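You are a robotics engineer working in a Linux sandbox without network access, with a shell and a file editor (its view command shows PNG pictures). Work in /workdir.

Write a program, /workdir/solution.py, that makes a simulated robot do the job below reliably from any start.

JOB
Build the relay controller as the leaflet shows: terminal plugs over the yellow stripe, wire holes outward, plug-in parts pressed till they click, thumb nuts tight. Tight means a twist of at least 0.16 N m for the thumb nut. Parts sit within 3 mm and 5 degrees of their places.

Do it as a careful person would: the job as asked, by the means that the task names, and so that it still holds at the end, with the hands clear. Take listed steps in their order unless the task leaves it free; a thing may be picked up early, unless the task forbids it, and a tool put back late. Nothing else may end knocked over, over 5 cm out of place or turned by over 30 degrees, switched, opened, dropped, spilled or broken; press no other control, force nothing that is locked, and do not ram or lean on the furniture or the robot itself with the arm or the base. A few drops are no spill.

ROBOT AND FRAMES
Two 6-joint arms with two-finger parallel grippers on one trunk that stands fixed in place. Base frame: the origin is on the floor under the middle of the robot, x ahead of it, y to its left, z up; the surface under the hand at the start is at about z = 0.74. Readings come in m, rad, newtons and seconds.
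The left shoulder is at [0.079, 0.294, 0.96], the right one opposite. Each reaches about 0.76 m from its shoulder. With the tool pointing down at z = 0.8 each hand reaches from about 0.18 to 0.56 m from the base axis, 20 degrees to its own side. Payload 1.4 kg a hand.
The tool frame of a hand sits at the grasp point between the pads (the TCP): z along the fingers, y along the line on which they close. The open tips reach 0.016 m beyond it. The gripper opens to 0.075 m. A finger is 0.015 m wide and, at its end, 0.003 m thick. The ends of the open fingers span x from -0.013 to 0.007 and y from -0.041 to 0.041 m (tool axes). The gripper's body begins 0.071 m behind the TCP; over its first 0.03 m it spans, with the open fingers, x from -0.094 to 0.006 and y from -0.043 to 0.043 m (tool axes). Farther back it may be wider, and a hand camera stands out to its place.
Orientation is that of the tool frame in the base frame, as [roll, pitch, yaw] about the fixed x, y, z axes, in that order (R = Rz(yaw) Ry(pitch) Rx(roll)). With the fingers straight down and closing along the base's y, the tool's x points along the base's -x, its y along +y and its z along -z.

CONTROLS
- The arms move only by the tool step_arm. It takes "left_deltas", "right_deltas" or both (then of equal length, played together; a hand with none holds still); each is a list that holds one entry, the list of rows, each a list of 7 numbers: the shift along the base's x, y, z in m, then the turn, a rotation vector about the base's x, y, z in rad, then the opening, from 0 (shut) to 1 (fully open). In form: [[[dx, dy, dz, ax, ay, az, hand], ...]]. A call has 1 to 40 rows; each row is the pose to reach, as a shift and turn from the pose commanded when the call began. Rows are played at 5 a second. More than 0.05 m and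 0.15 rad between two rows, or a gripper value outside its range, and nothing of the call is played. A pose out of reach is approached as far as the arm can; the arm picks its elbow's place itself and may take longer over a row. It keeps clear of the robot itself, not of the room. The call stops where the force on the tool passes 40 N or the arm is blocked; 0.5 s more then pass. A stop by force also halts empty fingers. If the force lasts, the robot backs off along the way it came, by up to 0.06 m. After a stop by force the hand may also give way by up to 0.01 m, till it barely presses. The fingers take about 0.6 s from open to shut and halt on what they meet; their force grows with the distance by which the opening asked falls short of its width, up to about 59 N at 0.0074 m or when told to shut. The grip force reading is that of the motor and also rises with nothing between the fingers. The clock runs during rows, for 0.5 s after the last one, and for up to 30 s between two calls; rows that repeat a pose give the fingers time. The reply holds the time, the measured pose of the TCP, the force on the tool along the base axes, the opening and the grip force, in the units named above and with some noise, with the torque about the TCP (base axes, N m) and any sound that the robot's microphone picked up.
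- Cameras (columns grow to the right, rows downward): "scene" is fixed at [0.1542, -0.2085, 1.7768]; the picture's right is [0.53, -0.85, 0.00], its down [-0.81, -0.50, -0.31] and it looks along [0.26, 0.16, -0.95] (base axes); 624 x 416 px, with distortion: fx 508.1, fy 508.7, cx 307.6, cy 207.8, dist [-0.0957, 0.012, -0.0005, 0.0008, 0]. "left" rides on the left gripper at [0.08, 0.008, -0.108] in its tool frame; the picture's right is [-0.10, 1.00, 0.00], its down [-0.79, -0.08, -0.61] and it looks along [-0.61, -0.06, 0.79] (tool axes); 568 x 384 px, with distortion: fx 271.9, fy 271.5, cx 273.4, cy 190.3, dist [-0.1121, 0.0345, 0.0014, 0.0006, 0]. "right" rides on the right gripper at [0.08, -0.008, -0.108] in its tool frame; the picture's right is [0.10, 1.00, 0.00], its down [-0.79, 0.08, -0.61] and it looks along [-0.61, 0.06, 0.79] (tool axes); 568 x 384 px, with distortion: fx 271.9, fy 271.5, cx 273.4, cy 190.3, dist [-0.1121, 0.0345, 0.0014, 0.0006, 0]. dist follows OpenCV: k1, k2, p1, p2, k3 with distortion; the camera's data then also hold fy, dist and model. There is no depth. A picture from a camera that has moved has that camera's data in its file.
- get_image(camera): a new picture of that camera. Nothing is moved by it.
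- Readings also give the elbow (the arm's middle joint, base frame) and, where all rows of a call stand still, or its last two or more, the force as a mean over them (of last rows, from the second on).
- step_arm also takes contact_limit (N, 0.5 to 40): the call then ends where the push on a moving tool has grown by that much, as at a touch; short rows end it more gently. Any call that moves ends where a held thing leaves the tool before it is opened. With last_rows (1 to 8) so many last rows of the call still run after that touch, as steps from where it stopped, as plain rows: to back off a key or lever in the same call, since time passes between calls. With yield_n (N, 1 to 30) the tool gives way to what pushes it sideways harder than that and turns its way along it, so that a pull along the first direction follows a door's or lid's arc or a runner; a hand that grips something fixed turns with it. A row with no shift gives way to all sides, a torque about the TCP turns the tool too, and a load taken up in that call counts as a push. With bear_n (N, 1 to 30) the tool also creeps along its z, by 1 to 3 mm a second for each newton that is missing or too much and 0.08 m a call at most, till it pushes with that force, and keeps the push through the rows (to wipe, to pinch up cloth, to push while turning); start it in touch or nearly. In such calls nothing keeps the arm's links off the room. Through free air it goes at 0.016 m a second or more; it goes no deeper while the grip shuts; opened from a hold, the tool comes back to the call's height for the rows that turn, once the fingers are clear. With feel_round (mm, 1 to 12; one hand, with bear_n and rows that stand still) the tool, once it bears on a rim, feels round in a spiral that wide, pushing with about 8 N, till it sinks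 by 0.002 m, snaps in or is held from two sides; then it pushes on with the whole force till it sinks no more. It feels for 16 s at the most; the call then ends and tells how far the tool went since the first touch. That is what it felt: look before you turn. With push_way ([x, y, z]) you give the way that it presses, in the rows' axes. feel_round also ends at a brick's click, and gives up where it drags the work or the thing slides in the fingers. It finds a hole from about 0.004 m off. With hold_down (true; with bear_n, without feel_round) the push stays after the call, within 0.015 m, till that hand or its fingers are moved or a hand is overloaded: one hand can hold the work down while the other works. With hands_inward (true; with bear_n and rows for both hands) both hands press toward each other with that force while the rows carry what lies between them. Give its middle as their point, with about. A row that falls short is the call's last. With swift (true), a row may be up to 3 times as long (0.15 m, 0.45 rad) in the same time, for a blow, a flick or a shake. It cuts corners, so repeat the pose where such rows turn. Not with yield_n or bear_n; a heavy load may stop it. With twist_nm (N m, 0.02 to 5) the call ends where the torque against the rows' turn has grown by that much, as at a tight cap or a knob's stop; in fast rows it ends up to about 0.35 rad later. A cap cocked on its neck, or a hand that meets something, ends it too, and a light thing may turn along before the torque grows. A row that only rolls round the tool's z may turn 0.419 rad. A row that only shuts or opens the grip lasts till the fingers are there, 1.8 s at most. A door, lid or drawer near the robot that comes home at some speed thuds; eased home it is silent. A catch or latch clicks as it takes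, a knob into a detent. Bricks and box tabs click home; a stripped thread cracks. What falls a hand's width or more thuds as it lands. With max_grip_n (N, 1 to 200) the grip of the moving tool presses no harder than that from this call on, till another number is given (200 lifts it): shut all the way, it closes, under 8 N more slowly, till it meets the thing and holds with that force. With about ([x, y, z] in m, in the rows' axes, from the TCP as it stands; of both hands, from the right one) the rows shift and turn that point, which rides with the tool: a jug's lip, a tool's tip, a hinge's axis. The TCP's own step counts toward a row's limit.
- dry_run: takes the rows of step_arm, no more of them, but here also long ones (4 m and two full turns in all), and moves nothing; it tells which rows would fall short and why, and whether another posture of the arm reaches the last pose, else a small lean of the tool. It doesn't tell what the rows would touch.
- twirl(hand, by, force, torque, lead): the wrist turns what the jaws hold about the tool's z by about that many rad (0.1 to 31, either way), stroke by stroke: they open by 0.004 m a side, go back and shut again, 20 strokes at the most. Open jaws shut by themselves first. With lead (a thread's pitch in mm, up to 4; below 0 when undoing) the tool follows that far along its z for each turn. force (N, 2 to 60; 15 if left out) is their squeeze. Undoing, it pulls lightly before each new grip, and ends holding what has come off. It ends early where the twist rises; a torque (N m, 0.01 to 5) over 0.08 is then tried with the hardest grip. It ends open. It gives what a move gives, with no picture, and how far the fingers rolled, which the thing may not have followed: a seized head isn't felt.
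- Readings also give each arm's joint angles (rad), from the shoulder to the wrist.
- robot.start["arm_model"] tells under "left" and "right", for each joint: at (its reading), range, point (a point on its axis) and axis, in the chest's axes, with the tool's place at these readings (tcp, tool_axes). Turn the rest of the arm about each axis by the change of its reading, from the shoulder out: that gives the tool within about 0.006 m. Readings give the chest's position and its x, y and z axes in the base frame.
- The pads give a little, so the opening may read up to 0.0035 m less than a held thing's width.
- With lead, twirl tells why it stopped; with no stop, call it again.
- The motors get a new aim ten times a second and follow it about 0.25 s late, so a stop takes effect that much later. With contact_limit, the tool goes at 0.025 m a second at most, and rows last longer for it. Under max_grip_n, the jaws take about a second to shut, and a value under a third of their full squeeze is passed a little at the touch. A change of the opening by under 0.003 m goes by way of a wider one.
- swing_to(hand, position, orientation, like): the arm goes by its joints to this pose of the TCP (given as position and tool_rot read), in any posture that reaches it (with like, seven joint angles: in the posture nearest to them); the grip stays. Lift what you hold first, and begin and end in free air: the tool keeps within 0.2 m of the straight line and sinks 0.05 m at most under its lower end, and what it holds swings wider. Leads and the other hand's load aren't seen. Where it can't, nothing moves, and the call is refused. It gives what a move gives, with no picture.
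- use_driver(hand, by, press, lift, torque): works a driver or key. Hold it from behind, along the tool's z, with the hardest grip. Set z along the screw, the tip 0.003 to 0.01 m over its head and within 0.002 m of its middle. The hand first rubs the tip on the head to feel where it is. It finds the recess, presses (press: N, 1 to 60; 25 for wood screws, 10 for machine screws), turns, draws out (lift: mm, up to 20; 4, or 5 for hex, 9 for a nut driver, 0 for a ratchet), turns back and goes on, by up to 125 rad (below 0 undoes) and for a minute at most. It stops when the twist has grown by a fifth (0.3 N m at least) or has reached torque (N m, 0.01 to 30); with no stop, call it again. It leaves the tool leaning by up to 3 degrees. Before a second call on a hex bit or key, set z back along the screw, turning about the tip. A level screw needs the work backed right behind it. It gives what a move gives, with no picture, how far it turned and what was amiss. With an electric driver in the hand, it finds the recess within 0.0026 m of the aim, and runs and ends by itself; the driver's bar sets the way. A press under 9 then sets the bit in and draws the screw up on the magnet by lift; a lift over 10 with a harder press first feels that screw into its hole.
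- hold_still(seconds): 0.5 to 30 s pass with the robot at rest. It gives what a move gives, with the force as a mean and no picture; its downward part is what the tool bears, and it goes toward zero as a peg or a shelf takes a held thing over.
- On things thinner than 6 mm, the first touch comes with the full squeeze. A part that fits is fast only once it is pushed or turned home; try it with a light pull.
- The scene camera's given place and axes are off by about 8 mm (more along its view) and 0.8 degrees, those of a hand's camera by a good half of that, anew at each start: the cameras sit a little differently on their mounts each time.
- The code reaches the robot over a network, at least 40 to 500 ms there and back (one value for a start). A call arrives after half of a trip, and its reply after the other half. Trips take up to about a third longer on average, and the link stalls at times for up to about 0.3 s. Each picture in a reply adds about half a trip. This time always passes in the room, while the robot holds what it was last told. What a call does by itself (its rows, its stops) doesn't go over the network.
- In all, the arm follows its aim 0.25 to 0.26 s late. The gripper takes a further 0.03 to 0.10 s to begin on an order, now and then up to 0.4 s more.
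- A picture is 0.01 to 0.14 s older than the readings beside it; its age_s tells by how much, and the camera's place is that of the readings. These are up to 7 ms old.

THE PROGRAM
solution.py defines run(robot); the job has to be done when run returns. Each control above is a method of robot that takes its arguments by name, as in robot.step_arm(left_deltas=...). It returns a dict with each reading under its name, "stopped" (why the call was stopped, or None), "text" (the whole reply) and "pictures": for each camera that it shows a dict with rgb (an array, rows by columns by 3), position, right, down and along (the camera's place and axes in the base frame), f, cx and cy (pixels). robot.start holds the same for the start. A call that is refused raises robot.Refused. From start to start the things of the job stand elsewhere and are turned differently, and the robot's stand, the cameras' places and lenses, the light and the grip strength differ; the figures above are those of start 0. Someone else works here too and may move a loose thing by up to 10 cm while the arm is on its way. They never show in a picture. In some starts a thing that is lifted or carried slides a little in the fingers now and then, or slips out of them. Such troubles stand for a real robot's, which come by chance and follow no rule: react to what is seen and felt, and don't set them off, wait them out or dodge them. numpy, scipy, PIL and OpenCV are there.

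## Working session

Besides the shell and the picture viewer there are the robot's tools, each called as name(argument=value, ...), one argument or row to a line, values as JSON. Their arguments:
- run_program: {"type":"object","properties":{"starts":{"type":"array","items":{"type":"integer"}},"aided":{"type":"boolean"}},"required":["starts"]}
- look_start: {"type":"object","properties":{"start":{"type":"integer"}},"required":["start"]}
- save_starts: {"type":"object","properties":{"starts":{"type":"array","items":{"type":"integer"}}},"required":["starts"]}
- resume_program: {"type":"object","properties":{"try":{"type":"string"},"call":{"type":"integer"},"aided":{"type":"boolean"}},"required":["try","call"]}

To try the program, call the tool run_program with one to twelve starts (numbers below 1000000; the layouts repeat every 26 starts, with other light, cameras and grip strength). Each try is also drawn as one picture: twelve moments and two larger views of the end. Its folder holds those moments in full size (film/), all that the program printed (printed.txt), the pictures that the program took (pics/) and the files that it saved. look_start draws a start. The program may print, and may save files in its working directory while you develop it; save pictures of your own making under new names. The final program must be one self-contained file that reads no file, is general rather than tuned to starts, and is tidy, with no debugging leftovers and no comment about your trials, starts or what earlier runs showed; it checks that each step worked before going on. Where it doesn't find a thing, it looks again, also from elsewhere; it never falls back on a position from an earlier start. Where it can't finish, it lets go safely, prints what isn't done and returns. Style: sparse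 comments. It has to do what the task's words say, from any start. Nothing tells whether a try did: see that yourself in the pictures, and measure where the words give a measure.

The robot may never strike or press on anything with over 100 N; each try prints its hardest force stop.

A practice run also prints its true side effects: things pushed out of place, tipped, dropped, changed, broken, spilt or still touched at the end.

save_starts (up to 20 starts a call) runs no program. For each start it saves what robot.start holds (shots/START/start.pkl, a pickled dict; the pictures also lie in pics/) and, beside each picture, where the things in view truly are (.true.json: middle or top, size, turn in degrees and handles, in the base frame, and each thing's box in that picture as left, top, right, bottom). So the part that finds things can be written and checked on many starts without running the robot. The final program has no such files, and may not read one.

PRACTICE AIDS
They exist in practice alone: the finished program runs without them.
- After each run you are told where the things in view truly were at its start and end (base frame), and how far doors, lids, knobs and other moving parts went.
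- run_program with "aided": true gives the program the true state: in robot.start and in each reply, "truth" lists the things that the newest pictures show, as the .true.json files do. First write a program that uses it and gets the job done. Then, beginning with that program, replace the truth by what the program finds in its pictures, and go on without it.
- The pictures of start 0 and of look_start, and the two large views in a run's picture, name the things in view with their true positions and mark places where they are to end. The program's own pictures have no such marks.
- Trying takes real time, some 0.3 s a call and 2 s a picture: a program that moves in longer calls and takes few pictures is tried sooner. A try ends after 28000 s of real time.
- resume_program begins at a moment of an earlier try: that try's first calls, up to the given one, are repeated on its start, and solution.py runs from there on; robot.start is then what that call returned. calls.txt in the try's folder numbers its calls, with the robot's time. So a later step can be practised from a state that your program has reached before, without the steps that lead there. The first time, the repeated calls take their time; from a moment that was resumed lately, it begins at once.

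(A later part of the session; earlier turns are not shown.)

run_program(
  starts=[1051,2002,2003,2004,2005,2007,2008,2011,2014,2018,2020,2023],
)

```text
start 1051: the program ran to its end; ended at 1384 s after 924 calls; force stops 0; side effects: none; picture: runs/030_start1051/film.png
truly, at the start (base frame, m): short spacer middle [0.442, 0.101, 0.754], turned 0.0 degrees; long spacer middle [0.452, -0.144, 0.767], turned 113.0 degrees; short spacer middle [0.565, 0.111, 0.746], turned -130.0 degrees; long spacer middle [0.496, -0.231, 0.767], turned -90.0 degrees; short spacer middle [0.565, -0.084, 0.746], turned -58.0 degrees; long spacer middle [0.521, -0.077, 0.767], turned -114.0 degrees; short spacer middle [0.344, -0.097, 0.754], turned -137.0 degrees; long spacer middle [0.479, -0.106, 0.767], turned 123.0 degrees; main board middle [0.301, 0.369, 0.767], turned 109.0 degrees; clear cover middle [0.318, -0.261, 0.766], turned 83.0 degrees; plug-in relay middle [0.624, 0.289, 0.755], turned -178.0 degrees; plug-in relay middle [0.423, 0.4, 0.763], turned 1.0 degrees; plug-in relay middle [0.462, 0.264, 0.763], turned 44.0 degrees; green terminal plug middle [0.456, 0.316, 0.758], turned -10.0 degrees; orange terminal plug middle [0.328, 0.222, 0.758], turned -8.0 degrees; processor module middle [0.479, 0.171, 0.757], turned -34.0 degrees
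truly, at the end (base frame, m): short spacer middle [0.4, 0.124, 0.759], turned 84.0 degrees; long spacer middle [0.294, -0.035, 0.785], turned 144.0 degrees; long spacer middle [0.399, -0.036, 0.785], turned -67.0 degrees; short spacer middle [0.399, -0.035, 0.759], turned -24.0 degrees; long spacer middle [0.4, 0.124, 0.785], turned -96.0 degrees; long spacer middle [0.295, 0.124, 0.785], turned -51.0 degrees; main board middle [0.346, 0.044, 0.778], turned -90.0 degrees; clear cover middle [0.347, 0.044, 0.815], turned -91.0 degrees; plug-in relay middle [0.384, 0.004, 0.785], turned 90.0 degrees; plug-in relay middle [0.385, 0.084, 0.785], turned -90.0 degrees; plug-in relay middle [0.384, 0.044, 0.785], turned -90.0 degrees; green terminal plug middle [0.297, 0.072, 0.78], turned -90.0 degrees; orange terminal plug middle [0.297, 0.014, 0.78], turned -90.0 degrees; processor module middle [0.343, 0.101, 0.779], turned -90.0 degrees; thumb nut middle [0.295, 0.125, 0.815], turned 11.0 degrees; thumb nut middle [0.294, -0.035, 0.815], turned -41.0 degrees
The controller is built.

start 2002: the program ran to its end; ended at 1545 s after 989 calls; force stops 0; side effects: none; picture: runs/030_start2002/film.png
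truly, at the start (base frame, m): short spacer middle [0.463, -0.242, 0.754], turned 123.0 degrees; long spacer middle [0.238, -0.048, 0.759], turned -54.0 degrees; short spacer middle [0.499, -0.149, 0.754], turned -11.0 degrees; long spacer middle [0.442, -0.313, 0.767], turned -42.0 degrees; short spacer middle [0.539, -0.111, 0.754], turned 79.0 degrees; long spacer middle [0.243, -0.197, 0.759], turned -44.0 degrees; short spacer middle [0.565, -0.162, 0.746], turned -2.0 degrees; long spacer middle [0.608, -0.339, 0.759], turned -75.0 degrees; main board middle [0.381, 0.374, 0.761], turned 174.0 degrees; clear cover middle [0.332, -0.25, 0.767], turned -90.0 degrees; plug-in relay middle [0.677, 0.229, 0.755], turned 83.0 degrees; plug-in relay middle [0.457, 0.206, 0.763], turned -5.0 degrees; plug-in relay middle [0.574, 0.088, 0.75], turned 0.0 degrees; green terminal plug middle [0.484, 0.078, 0.758], turned -27.0 degrees; orange terminal plug middle [0.533, -0.058, 0.758], turned -33.0 degrees; processor module middle [0.624, 0.273, 0.749], turned -14.0 degrees
truly, at the end (base frame, m): long spacer middle [0.294, -0.085, 0.785], turned 20.0 degrees; main board middle [0.347, -0.006, 0.778], turned -90.0 degrees; clear cover middle [0.347, -0.006, 0.815], turned -91.0 degrees; plug-in relay middle [0.385, -0.046, 0.785], turned 90.0 degrees; plug-in relay middle [0.385, 0.034, 0.785], turned 90.0 degrees; plug-in relay middle [0.385, -0.006, 0.785], turned -90.0 degrees; green terminal plug middle [0.298, 0.022, 0.78], turned -90.0 degrees; orange terminal plug middle [0.298, -0.036, 0.78], turned -91.0 degrees; processor module middle [0.343, 0.051, 0.779], turned -90.0 degrees; thumb nut middle [0.399, -0.086, 0.815], turned -99.0 degrees; thumb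 nut middle [0.4, 0.074, 0.815], turned -92.0 degrees; thumb nut middle [0.295, 0.075, 0.815], turned -24.0 degrees; thumb nut middle [0.294, -0.085, 0.815], turned 137.0 degrees
The controller is built.

start 2003: the program ran to its end; ended at 1748 s after 1069 calls; force stops 0; side effects: none; picture: runs/030_start2003/film.png
truly, at the start (base frame, m): short spacer middle [0.282, -0.05, 0.746], turned 100.0 degrees; long spacer middle [0.511, 0.107, 0.767], turned -16.0 degrees; short spacer middle [0.576, -0.108, 0.754], turned -71.0 degrees; long spacer middle [0.545, -0.036, 0.767], turned 160.0 degrees; short spacer middle [0.473, -0.355, 0.754], turned 47.0 degrees; long spacer middle [0.528, -0.199, 0.767], turned 115.0 degrees; short spacer middle [0.497, 0.0, 0.754], turned -103.0 degrees; long spacer middle [0.558, -0.402, 0.759], turned -131.0 degrees; main board middle [0.378, 0.345, 0.765], turned -90.0 degrees; clear cover middle [0.382, -0.25, 0.767], turned -90.0 degrees; plug-in relay middle [0.507, 0.202, 0.763], turned -5.0 degrees; plug-in relay middle [0.398, 0.143, 0.763], turned -94.0 degrees; plug-in relay middle [0.509, 0.266, 0.763], turned 169.0 degrees; green terminal plug middle [0.494, 0.399, 0.747], turned -167.0 degrees; orange terminal plug middle [0.621, 0.174, 0.747], turned -59.0 degrees; processor module middle [0.583, 0.366, 0.757], turned -50.0 degrees
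truly, at the end (base frame, m): long spacer middle [0.344, 0.076, 0.785], turned -55.0 degrees; short spacer middle [0.448, -0.085, 0.759], turned -83.0 degrees; long spacer middle [0.449, 0.076, 0.785], turned 172.0 degrees; short spacer middle [0.343, -0.084, 0.759], turned 110.0 degrees; long spacer middle [0.344, -0.085, 0.785], turned 157.0 degrees; long spacer middle [0.449, -0.084, 0.785], turned -92.0 degrees; main board middle [0.396, -0.004, 0.778], turned -90.0 degrees; clear cover middle [0.396, -0.004, 0.815], turned -90.0 degrees; plug-in relay middle [0.434, -0.044, 0.785], turned 90.0 degrees; plug-in relay middle [0.434, 0.036, 0.785], turned -90.0 degrees; plug-in relay middle [0.434, -0.004, 0.785], turned 90.0 degrees; green terminal plug middle [0.347, 0.024, 0.78], turned -90.0 degrees; orange terminal plug middle [0.347, -0.034, 0.78], turned -90.0 degrees; processor module middle [0.392, 0.053, 0.779], turned -90.0 degrees; thumb nut middle [0.449, 0.075, 0.815], turned 159.0 degrees; thumb nut middle [0.344, 0.076, 0.815], turned -134.0 degrees
The controller is built.

start 2004: the program ran to its end; ended at 1586 s after 1027 calls; force stops 0; side effects: none; picture: runs/030_start2004/film.png
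truly, at the start (base frame, m): short spacer middle [0.479, -0.028, 0.754], turned 28.0 degrees; long spacer middle [0.523, 0.043, 0.767], turned 141.0 degrees; short spacer middle [0.447, 0.115, 0.754], turned 77.0 degrees; long spacer middle [0.49, -0.233, 0.767], turned -28.0 degrees; short spacer middle [0.532, 0.077, 0.754], turned -70.0 degrees; long spacer middle [0.415, -0.113, 0.767], turned -19.0 degrees; short spacer middle [0.603, -0.266, 0.746], turned 129.0 degrees; long spacer middle [0.474, -0.092, 0.767], turned 179.0 degrees; main board middle [0.341, 0.416, 0.763], turned 122.0 degrees; clear cover middle [0.353, -0.294, 0.764], turned 53.0 degrees; plug-in relay middle [0.454, 0.165, 0.763], turned -26.0 degrees; plug-in relay middle [0.576, -0.039, 0.755], turned -14.0 degrees; plug-in relay middle [0.225, 0.232, 0.755], turned 149.0 degrees; green terminal plug middle [0.489, 0.366, 0.758], turned 57.0 degrees; orange terminal plug middle [0.53, -0.008, 0.758], turned 75.0 degrees; processor module middle [0.541, 0.212, 0.757], turned -109.0 degrees
truly, at the end (base frame, m): long spacer middle [0.401, 0.125, 0.785], turned 164.0 degrees; long spacer middle [0.4, -0.036, 0.785], turned 167.0 degrees; long spacer middle [0.295, -0.035, 0.785], turned 175.0 degrees; long spacer middle [0.295, 0.125, 0.785], turned 9.0 degrees; main board middle [0.347, 0.045, 0.778], turned -90.0 degrees; clear cover middle [0.347, 0.044, 0.815], turned 89.0 degrees; plug-in relay middle [0.386, 0.085, 0.785], turned -90.0 degrees; plug-in relay middle [0.385, 0.005, 0.785], turned 90.0 degrees; plug-in relay middle [0.385, 0.045, 0.785], turned 90.0 degrees; green terminal plug middle [0.299, 0.074, 0.78], turned -90.0 degrees; orange terminal plug middle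 [0.298, 0.016, 0.78], turned -91.0 degrees; processor module middle [0.344, 0.102, 0.779], turned -90.0 degrees; thumb nut middle [0.295, 0.125, 0.815], turned 35.0 degrees; thumb nut middle [0.294, -0.035, 0.815], turned 175.0 degrees; thumb nut middle [0.4, 0.125, 0.815], turned 52.0 degrees
The controller is built.

start 2005: the program ran to its end; ended at 1579 s after 1043 calls; force stops 0; side effects: none; picture: runs/030_start2005/film.png
truly, at the start (base frame, m): short spacer middle [0.499, 0.096, 0.754], turned -52.0 degrees; long spacer middle [0.515, -0.157, 0.767], turned 105.0 degrees; short spacer middle [0.552, -0.383, 0.754], turned -40.0 degrees; long spacer middle [0.35, -0.164, 0.767], turned -77.0 degrees; short spacer middle [0.562, -0.137, 0.754], turned -109.0 degrees; long spacer middle [0.689, -0.298, 0.759], turned 14.0 degrees; short spacer middle [0.288, -0.167, 0.746], turned -7.0 degrees; long spacer middle [0.61, -0.41, 0.759], turned -108.0 degrees; main board middle [0.382, 0.24, 0.769], turned -90.0 degrees; clear cover middle [0.389, -0.294, 0.767], turned 72.0 degrees; plug-in relay middle [0.563, 0.319, 0.763], turned 26.0 degrees; plug-in relay middle [0.48, 0.29, 0.763], turned -90.0 degrees; plug-in relay middle [0.62, -0.107, 0.758], turned -109.0 degrees; green terminal plug middle [0.659, 0.335, 0.75], turned -14.0 degrees; orange terminal plug middle [0.515, 0.41, 0.752], turned 82.0 degrees; processor module middle [0.492, 0.148, 0.757], turned 71.0 degrees
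truly, at the end (base frame, m): long spacer middle [0.449, -0.085, 0.785], turned -68.0 degrees; short spacer middle [0.344, -0.085, 0.759], turned 24.0 degrees; long spacer middle [0.344, -0.085, 0.785], turned -67.0 degrees; long spacer middle [0.45, 0.075, 0.785], turned 60.0 degrees; short spacer middle [0.449, -0.085, 0.759], turned 111.0 degrees; long spacer middle [0.345, 0.075, 0.785], turned -24.0 degrees; main board middle [0.397, -0.005, 0.778], turned -90.0 degrees; clear cover middle [0.397, -0.005, 0.815], turned 90.0 degrees; plug-in relay middle [0.435, -0.005, 0.785], turned -90.0 degrees; plug-in relay middle [0.435, 0.035, 0.785], turned -90.0 degrees; green terminal plug middle [0.348, 0.023, 0.78], turned -90.0 degrees; processor module middle [0.393, 0.052, 0.779], turned -90.0 degrees; thumb nut middle [0.45, 0.075, 0.815], turned 40.0 degrees; thumb nut middle [0.45, -0.085, 0.815], turned -115.0 degrees; thumb nut middle [0.345, 0.075, 0.815], turned -46.0 degrees
The controller is built.

start 2007: the program ran to its end; ended at 1497 s after 1029 calls; force stops 0; side effects: none; picture: runs/030_start2007/film.png
truly, at the start (base frame, m): short spacer middle [0.283, -0.225, 0.746], turned -174.0 degrees; long spacer middle [0.584, 0.03, 0.767], turned -7.0 degrees; short spacer middle [0.663, -0.373, 0.746], turned 50.0 degrees; long spacer middle [0.612, 0.139, 0.759], turned 79.0 degrees; short spacer middle [0.495, -0.095, 0.754], turned -77.0 degrees; long spacer middle [0.614, -0.373, 0.759], turned 175.0 degrees; short spacer middle [0.54, -0.056, 0.754], turned 106.0 degrees; long spacer middle [0.556, -0.091, 0.767], turned -92.0 degrees; main board middle [0.386, 0.267, 0.767], turned 84.0 degrees; clear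 cover middle [0.334, -0.366, 0.766], turned -95.0 degrees; plug-in relay middle [0.572, 0.113, 0.763], turned -166.0 degrees; plug-in relay middle [0.524, 0.27, 0.763], turned 115.0 degrees; plug-in relay middle [0.67, 0.265, 0.755], turned -149.0 degrees; green terminal plug middle [0.629, -0.019, 0.747], turned -70.0 degrees; orange terminal plug middle [0.495, -0.13, 0.758], turned -74.0 degrees; processor module middle [0.473, 0.097, 0.757], turned -76.0 degrees
truly, at the end (base frame, m): short spacer middle [0.344, -0.135, 0.759], turned 158.0 degrees; long spacer middle [0.449, 0.024, 0.785], turned -7.0 degrees; long spacer middle [0.345, 0.025, 0.785], turned 24.0 degrees; short spacer middle [0.449, -0.136, 0.759], turned -82.0 degrees; long spacer middle [0.449, -0.135, 0.785], turned -138.0 degrees; long spacer middle [0.345, -0.135, 0.785], turned 77.0 degrees; main board middle [0.397, -0.055, 0.778], turned -90.0 degrees; clear cover middle [0.397, -0.055, 0.815], turned 90.0 degrees; plug-in relay middle [0.435, -0.055, 0.785], turned 90.0 degrees; plug-in relay middle [0.435, -0.015, 0.785], turned 90.0 degrees; plug-in relay middle [0.435, -0.095, 0.785], turned 90.0 degrees; green terminal plug middle [0.348, -0.027, 0.78], turned -90.0 degrees; orange terminal plug middle [0.348, -0.085, 0.78], turned -90.0 degrees; processor module middle [0.393, 0.002, 0.779], turned -90.0 degrees; thumb nut middle [0.345, 0.025, 0.815], turned -36.0 degrees; thumb nut middle [0.344, -0.135, 0.815], turned -122.0 degrees
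The controller is built.

start 2008: the program ran to its end; ended at 1806 s after 1006 calls; force stops 0; side effects: none; picture: runs/030_start2008/film.png
truly, at the start (base frame, m): short spacer middle [0.452, -0.286, 0.754], turned 40.0 degrees; long spacer middle [0.57, 0.224, 0.759], turned 20.0 degrees; short spacer middle [0.239, -0.165, 0.746], turned 90.0 degrees; long spacer middle [0.486, 0.0, 0.767], turned -112.0 degrees; short spacer middle [0.531, 0.01, 0.754], turned -47.0 degrees; long spacer middle [0.515, -0.305, 0.767], turned -147.0 degrees; short spacer middle [0.381, -0.323, 0.754], turned 104.0 degrees; long spacer middle [0.547, -0.094, 0.767], turned -151.0 degrees; main board middle [0.326, 0.387, 0.766], turned 4.0 degrees; clear cover middle [0.332, -0.2, 0.767], turned -90.0 degrees; plug-in relay middle [0.255, 0.243, 0.763], turned 147.0 degrees; plug-in relay middle [0.586, 0.328, 0.755], turned -112.0 degrees; plug-in relay middle [0.349, 0.223, 0.763], turned -83.0 degrees; green terminal plug middle [0.523, 0.28, 0.758], turned -64.0 degrees; orange terminal plug middle [0.571, 0.058, 0.747], turned -118.0 degrees; processor module middle [0.466, 0.439, 0.756], turned -131.0 degrees
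truly, at the end (base frame, m): long spacer middle [0.295, 0.126, 0.785], turned 168.0 degrees; short spacer middle [0.294, 0.125, 0.759], turned 93.0 degrees; long spacer middle [0.4, 0.125, 0.785], turned 38.0 degrees; short spacer middle [0.399, 0.125, 0.759], turned 90.0 degrees; long spacer middle [0.294, -0.034, 0.785], turned -84.0 degrees; long spacer middle [0.399, -0.035, 0.785], turned 3.0 degrees; main board middle [0.346, 0.045, 0.778], turned -90.0 degrees; clear cover middle [0.346, 0.045, 0.815], turned -90.0 degrees; plug-in relay middle [0.384, 0.045, 0.785], turned 90.0 degrees; plug-in relay middle [0.384, 0.005, 0.785], turned -90.0 degrees; plug-in relay middle [0.384, 0.085, 0.785], turned -90.0 degrees; green terminal plug middle [0.297, 0.073, 0.78], turned -90.0 degrees; orange terminal plug middle [0.297, 0.015, 0.78], turned -90.0 degrees; processor module middle [0.342, 0.102, 0.779], turned -90.0 degrees; thumb nut middle [0.399, -0.035, 0.815], turned -9.0 degrees; thumb nut middle [0.295, 0.125, 0.815], turned 85.0 degrees
The controller is built.

start 2011: the program ran to its end; ended at 1862 s after 1152 calls; force stops 0; side effects: none; picture: runs/030_start2011/film.png
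truly, at the start (base frame, m): short spacer middle [0.573, -0.255, 0.746], turned -6.0 degrees; long spacer middle [0.699, -0.361, 0.759], turned 150.0 degrees; short spacer middle [0.413, -0.195, 0.754], turned -148.0 degrees; long spacer middle [0.564, -0.069, 0.759], turned -89.0 degrees; short spacer middle [0.24, -0.351, 0.746], turned 167.0 degrees; long spacer middle [0.565, -0.36, 0.759], turned 69.0 degrees; short spacer middle [0.623, -0.331, 0.746], turned -164.0 degrees; long spacer middle [0.488, -0.4, 0.767], turned -27.0 degrees; main board middle [0.37, 0.33, 0.762], turned 138.0 degrees; clear cover middle [0.347, -0.319, 0.767], turned -101.0 degrees; plug-in relay middle [0.515, 0.286, 0.763], turned 174.0 degrees; plug-in relay middle [0.622, 0.189, 0.755], turned -21.0 degrees; plug-in relay middle [0.403, 0.107, 0.763], turned 100.0 degrees; green terminal plug middle [0.548, 0.206, 0.758], turned 106.0 degrees; orange terminal plug middle [0.545, -0.019, 0.758], turned -70.0 degrees; processor module middle [0.234, -0.113, 0.753], turned 165.0 degrees
truly, at the end (base frame, m): short spacer middle [0.293, -0.135, 0.759], turned 62.0 degrees; long spacer middle [0.4, 0.024, 0.785], turned 82.0 degrees; short spacer middle [0.398, -0.135, 0.759], turned -144.0 degrees; long spacer middle [0.294, 0.025, 0.785], turned 96.0 degrees; long spacer middle [0.293, -0.135, 0.785], turned -53.0 degrees; long spacer middle [0.399, -0.135, 0.785], turned -163.0 degrees; main board middle [0.346, -0.056, 0.778], turned -90.0 degrees; clear cover middle [0.346, -0.054, 0.815], turned -90.0 degrees; plug-in relay middle [0.384, -0.056, 0.785], turned 90.0 degrees; plug-in relay middle [0.384, -0.016, 0.785], turned 90.0 degrees; green terminal plug middle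 [0.297, -0.027, 0.78], turned -90.0 degrees; processor module middle [0.342, 0.001, 0.779], turned -90.0 degrees; thumb nut middle [0.399, 0.025, 0.815], turned -19.0 degrees; thumb nut middle [0.294, -0.135, 0.815], turned -63.0 degrees; thumb nut middle [0.399, -0.135, 0.815], turned -162.0 degrees; thumb nut middle [0.294, 0.025, 0.815], turned -164.0 degrees
The controller is built.

start 2014: the program ran to its end; ended at 1487 s after 942 calls; force stops 0; side effects: none; picture: runs/030_start2014/film.png
truly, at the start (base frame, m): short spacer middle [0.682, -0.357, 0.746], turned 166.0 degrees; long spacer middle [0.55, -0.01, 0.767], turned 137.0 degrees; short spacer middle [0.549, -0.195, 0.754], turned -124.0 degrees; long spacer middle [0.534, -0.458, 0.767], turned 175.0 degrees; short spacer middle [0.494, -0.21, 0.754], turned 54.0 degrees; long spacer middle [0.601, -0.417, 0.767], turned 109.0 degrees; short spacer middle [0.627, -0.192, 0.746], turned -78.0 degrees; long spacer middle [0.477, -0.483, 0.767], turned -34.0 degrees; main board middle [0.337, 0.179, 0.769], turned -102.0 degrees; clear cover middle [0.363, -0.385, 0.767], turned 89.0 degrees; plug-in relay middle [0.477, 0.151, 0.763], turned 38.0 degrees; plug-in relay middle [0.275, 0.021, 0.75], turned 129.0 degrees; plug-in relay middle [0.657, 0.231, 0.755], turned 9.0 degrees; green terminal plug middle [0.554, 0.046, 0.758], turned 13.0 degrees; orange terminal plug middle [0.584, 0.265, 0.758], turned 30.0 degrees; processor module middle [0.536, 0.099, 0.757], turned -82.0 degrees
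truly, at the end (base frame, m): long spacer middle [0.45, -0.024, 0.785], turned 119.0 degrees; short spacer middle [0.345, -0.025, 0.759], turned -68.0 degrees; long spacer middle [0.345, -0.025, 0.785], turned 41.0 degrees; short spacer middle [0.345, -0.185, 0.759], turned 24.0 degrees; long spacer middle [0.45, -0.185, 0.785], turned 162.0 degrees; short spacer middle [0.45, -0.184, 0.759], turned -87.0 degrees; long spacer middle [0.345, -0.185, 0.785], turned -156.0 degrees; main board middle [0.398, -0.104, 0.778], turned -90.0 degrees; clear cover middle [0.397, -0.104, 0.815], turned -90.0 degrees; plug-in relay middle [0.436, -0.064, 0.785], turned 90.0 degrees; plug-in relay middle [0.436, -0.144, 0.785], turned 90.0 degrees; plug-in relay middle [0.436, -0.104, 0.785], turned -90.0 degrees; green terminal plug middle [0.349, -0.076, 0.78], turned -90.0 degrees; orange terminal plug middle [0.349, -0.134, 0.78], turned -90.0 degrees; processor module middle [0.394, -0.047, 0.779], turned -90.0 degrees; thumb nut middle [0.45, -0.184, 0.815], turned 50.0 degrees
The controller is built.

start 2018: the program ran to its end; ended at 1583 s after 1020 calls; force stops 0; side effects: none; picture: runs/030_start2018/film.png
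truly, at the start (base frame, m): short spacer middle [0.555, -0.405, 0.754], turned -151.0 degrees; long spacer middle [0.651, -0.115, 0.767], turned 142.0 degrees; long spacer middle [0.551, -0.128, 0.767], turned 27.0 degrees; short spacer middle [0.339, -0.292, 0.746], turned -58.0 degrees; long spacer middle [0.338, -0.191, 0.759], turned 66.0 degrees; short spacer middle [0.589, -0.318, 0.754], turned 33.0 degrees; long spacer middle [0.588, -0.393, 0.767], turned 0.0 degrees; main board middle [0.416, 0.257, 0.768], turned -91.0 degrees; clear cover middle [0.432, -0.3, 0.767], turned -90.0 degrees; plug-in relay middle [0.666, 0.22, 0.755], turned 11.0 degrees; plug-in relay middle [0.641, -0.03, 0.763], turned -160.0 degrees; plug-in relay middle [0.55, 0.334, 0.763], turned -104.0 degrees; green terminal plug middle [0.646, 0.01, 0.758], turned -14.0 degrees; orange terminal plug middle [0.606, 0.329, 0.758], turned 12.0 degrees; processor module middle [0.665, 0.174, 0.754], turned -99.0 degrees; thumb nut middle [0.566, -0.257, 0.755], turned -61.0 degrees
truly, at the end (base frame, m): short spacer middle [0.394, -0.136, 0.759], turned -105.0 degrees; long spacer middle [0.499, 0.026, 0.785], turned 159.0 degrees; long spacer middle [0.394, 0.024, 0.785], turned 53.0 degrees; long spacer middle [0.394, -0.135, 0.785], turned 64.0 degrees; short spacer middle [0.499, -0.135, 0.759], turned -84.0 degrees; long spacer middle [0.499, -0.135, 0.785], turned 10.0 degrees; main board middle [0.447, -0.055, 0.778], turned -90.0 degrees; clear cover middle [0.446, -0.055, 0.815], turned 90.0 degrees; plug-in relay middle [0.485, -0.055, 0.785], turned -90.0 degrees; plug-in relay middle [0.485, -0.095, 0.785], turned -89.0 degrees; plug-in relay middle [0.485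, -0.015, 0.785], turned -90.0 degrees; green terminal plug middle [0.398, -0.027, 0.78], turned -90.0 degrees; orange terminal plug middle [0.398, -0.085, 0.78], turned -90.0 degrees; processor module middle [0.443, 0.002, 0.779], turned -90.0 degrees; thumb nut middle [0.499, -0.135, 0.815], turned 76.0 degrees; thumb nut middle [0.499, 0.025, 0.815], turned -80.0 degrees
The controller is built.

start 2020: the program ran to its end; ended at 1550 s after 985 calls; force stops 0; side effects: none; picture: runs/030_start2020/film.png
truly, at the start (base frame, m): short spacer middle [0.568, -0.262, 0.754], turned 161.0 degrees; long spacer middle [0.598, -0.328, 0.767], turned 6.0 degrees; short spacer middle [0.613, -0.012, 0.746], turned 119.0 degrees; long spacer middle [0.627, -0.166, 0.759], turned 112.0 degrees; short spacer middle [0.492, -0.05, 0.754], turned 27.0 degrees; long spacer middle [0.541, -0.212, 0.767], turned 123.0 degrees; short spacer middle [0.518, -0.149, 0.754], turned -173.0 degrees; long spacer middle [0.395, -0.416, 0.767], turned -152.0 degrees; main board middle [0.36, 0.196, 0.769], turned 11.0 degrees; clear cover middle [0.394, -0.286, 0.767], turned -105.0 degrees; plug-in relay middle [0.698, 0.202, 0.755], turned 68.0 degrees; plug-in relay middle [0.52, 0.091, 0.763], turned -23.0 degrees; plug-in relay middle [0.332, 0.085, 0.763], turned -156.0 degrees; green terminal plug middle [0.537, 0.158, 0.758], turned 21.0 degrees; orange terminal plug middle [0.625, 0.271, 0.752], turned -119.0 degrees; processor module middle [0.421, 0.323, 0.757], turned -34.0 degrees
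truly, at the end (base frame, m): short spacer middle [0.449, -0.134, 0.759], turned -21.0 degrees; long spacer middle [0.345, 0.026, 0.785], turned 72.0 degrees; long spacer middle [0.45, 0.026, 0.785], turned 141.0 degrees; long spacer middle [0.45, -0.134, 0.785], turned 134.0 degrees; short spacer middle [0.345, -0.134, 0.759], turned 21.0 degrees; long spacer middle [0.345, -0.134, 0.785], turned -111.0 degrees; main board middle [0.397, -0.054, 0.778], turned -90.0 degrees; clear cover middle [0.398, -0.054, 0.815], turned -90.0 degrees; plug-in relay middle [0.435, -0.054, 0.785], turned 90.0 degrees; plug-in relay middle [0.435, -0.014, 0.785], turned -90.0 degrees; plug-in relay middle [0.436, -0.094, 0.785], turned 90.0 degrees; green terminal plug middle [0.348, -0.026, 0.78], turned -90.0 degrees; orange terminal plug middle [0.349, -0.084, 0.78], turned -90.0 degrees; processor module middle [0.393, 0.003, 0.779], turned -90.0 degrees; thumb nut middle [0.345, 0.026, 0.815], turned 131.0 degrees; thumb nut middle [0.449, -0.135, 0.815], turned 19.0 degrees
The controller is built.

start 2023: the program ran to its end; ended at 1533 s after 1010 calls; force stops 0; side effects: none; picture: runs/030_start2023/film.png
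truly, at the start (base frame, m): short spacer middle [0.282, -0.266, 0.746], turned -16.0 degrees; long spacer middle [0.506, -0.352, 0.767], turned 82.0 degrees; short spacer middle [0.627, -0.25, 0.746], turned 168.0 degrees; long spacer middle [0.283, -0.17, 0.759], turned -169.0 degrees; short spacer middle [0.522, -0.448, 0.754], turned 65.0 degrees; long spacer middle [0.551, -0.188, 0.767], turned 72.0 degrees; short spacer middle [0.645, -0.388, 0.746], turned -134.0 degrees; long spacer middle [0.613, -0.072, 0.759], turned -62.0 degrees; main board middle [0.359, 0.247, 0.765], turned 92.0 degrees; clear cover middle [0.382, -0.35, 0.767], turned -90.0 degrees; plug-in relay middle [0.53, -0.085, 0.763], turned -42.0 degrees; plug-in relay middle [0.525, 0.195, 0.763], turned -62.0 degrees; plug-in relay middle [0.575, 0.298, 0.755], turned -94.0 degrees; green terminal plug middle [0.528, 0.039, 0.758], turned 106.0 degrees; orange terminal plug middle [0.47, 0.255, 0.758], turned -108.0 degrees; processor module middle [0.599, -0.15, 0.757], turned -59.0 degrees
truly, at the end (base frame, m): short spacer middle [0.344, -0.026, 0.759], turned -44.0 degrees; long spacer middle [0.344, -0.186, 0.785], turned -49.0 degrees; short spacer middle [0.449, -0.186, 0.759], turned -27.0 degrees; long spacer middle [0.344, -0.026, 0.785], turned -168.0 degrees; short spacer middle [0.343, -0.186, 0.759], turned 120.0 degrees; long spacer middle [0.448, -0.186, 0.785], turned 82.0 degrees; short spacer middle [0.45, -0.025, 0.759], turned -103.0 degrees; long spacer middle [0.45, -0.026, 0.785], turned -74.0 degrees; main board middle [0.396, -0.106, 0.778], turned -90.0 degrees; clear cover middle [0.396, -0.105, 0.815], turned 90.0 degrees; plug-in relay middle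 [0.434, -0.144, 0.783], turned -90.0 degrees; plug-in relay middle [0.434, -0.066, 0.785], turned -90.0 degrees; plug-in relay middle [0.434, -0.106, 0.785], turned -90.0 degrees; green terminal plug middle [0.347, -0.078, 0.78], turned -90.0 degrees; orange terminal plug middle [0.347, -0.136, 0.78], turned -90.0 degrees; processor module middle [0.392, -0.049, 0.779], turned -91.0 degrees
The controller is built.
```

```bash
cd /workdir; grep -n "click" runs/030_start2023/calls.txt | cut -c1-200 | head -30; head -5 runs/030_start2023/calls.txt | cut -c1-300; python3 t55.py '030*' 8 12 v/a.png; cat t32.py; grep -n "RELAY" src/30_models.py
```

```text
1 0.9 s dry_run
2 2.5 s step_arm
3 2.8 s dry_run
4 5.5 s step_arm
5 7.0 s swing_to
import cv2,sys,glob,numpy as np
d=sys.argv[1]; ims=[]
for k in sys.argv[2].split(','):
    f=glob.glob(f'runs/{d}/pics/{int(k):03d}_*.png')[0]; im=cv2.imread(f)
    if len(sys.argv)>3:
        x0,y0,x1,y1=map(int,sys.argv[3].split(',')); im=im[y0:y1,x0:x1]
    s=850/im.shape[1]; im=cv2.resize(im,None,fx=s,fy=s,interpolation=cv2.INTER_CUBIC); im=np.uint8(255*(im/255)**.75)
    cv2.putText(im,k,(5,20),0,.7,(0,255,255),2); ims.append(im)
if len(ims)%2 and len(ims)>1: ims.append(0*ims[0])
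cv2.imwrite('v/a.png',np.vstack([np.hstack(ims[i:i+2]) for i in range(0,len(ims),2)]))
112:RELAY = Kind("relay", [box(13.9, 9.9, (0, 30), "amber"), box(14.05, 10.05, (2, 8.4), "dark", weight=0.5),
122:ORDER = (SHORT_SPACER, BOARD, RELAY, ORANGE_PLUG, GREEN_PLUG, MODULE, LONG_SPACER, COVER, NUT)
125:SMALL_KINDS = (RELAY, MODULE, GREEN_PLUG, ORANGE_PLUG, NUT, LONG_SPACER, SHORT_SPACER)
```

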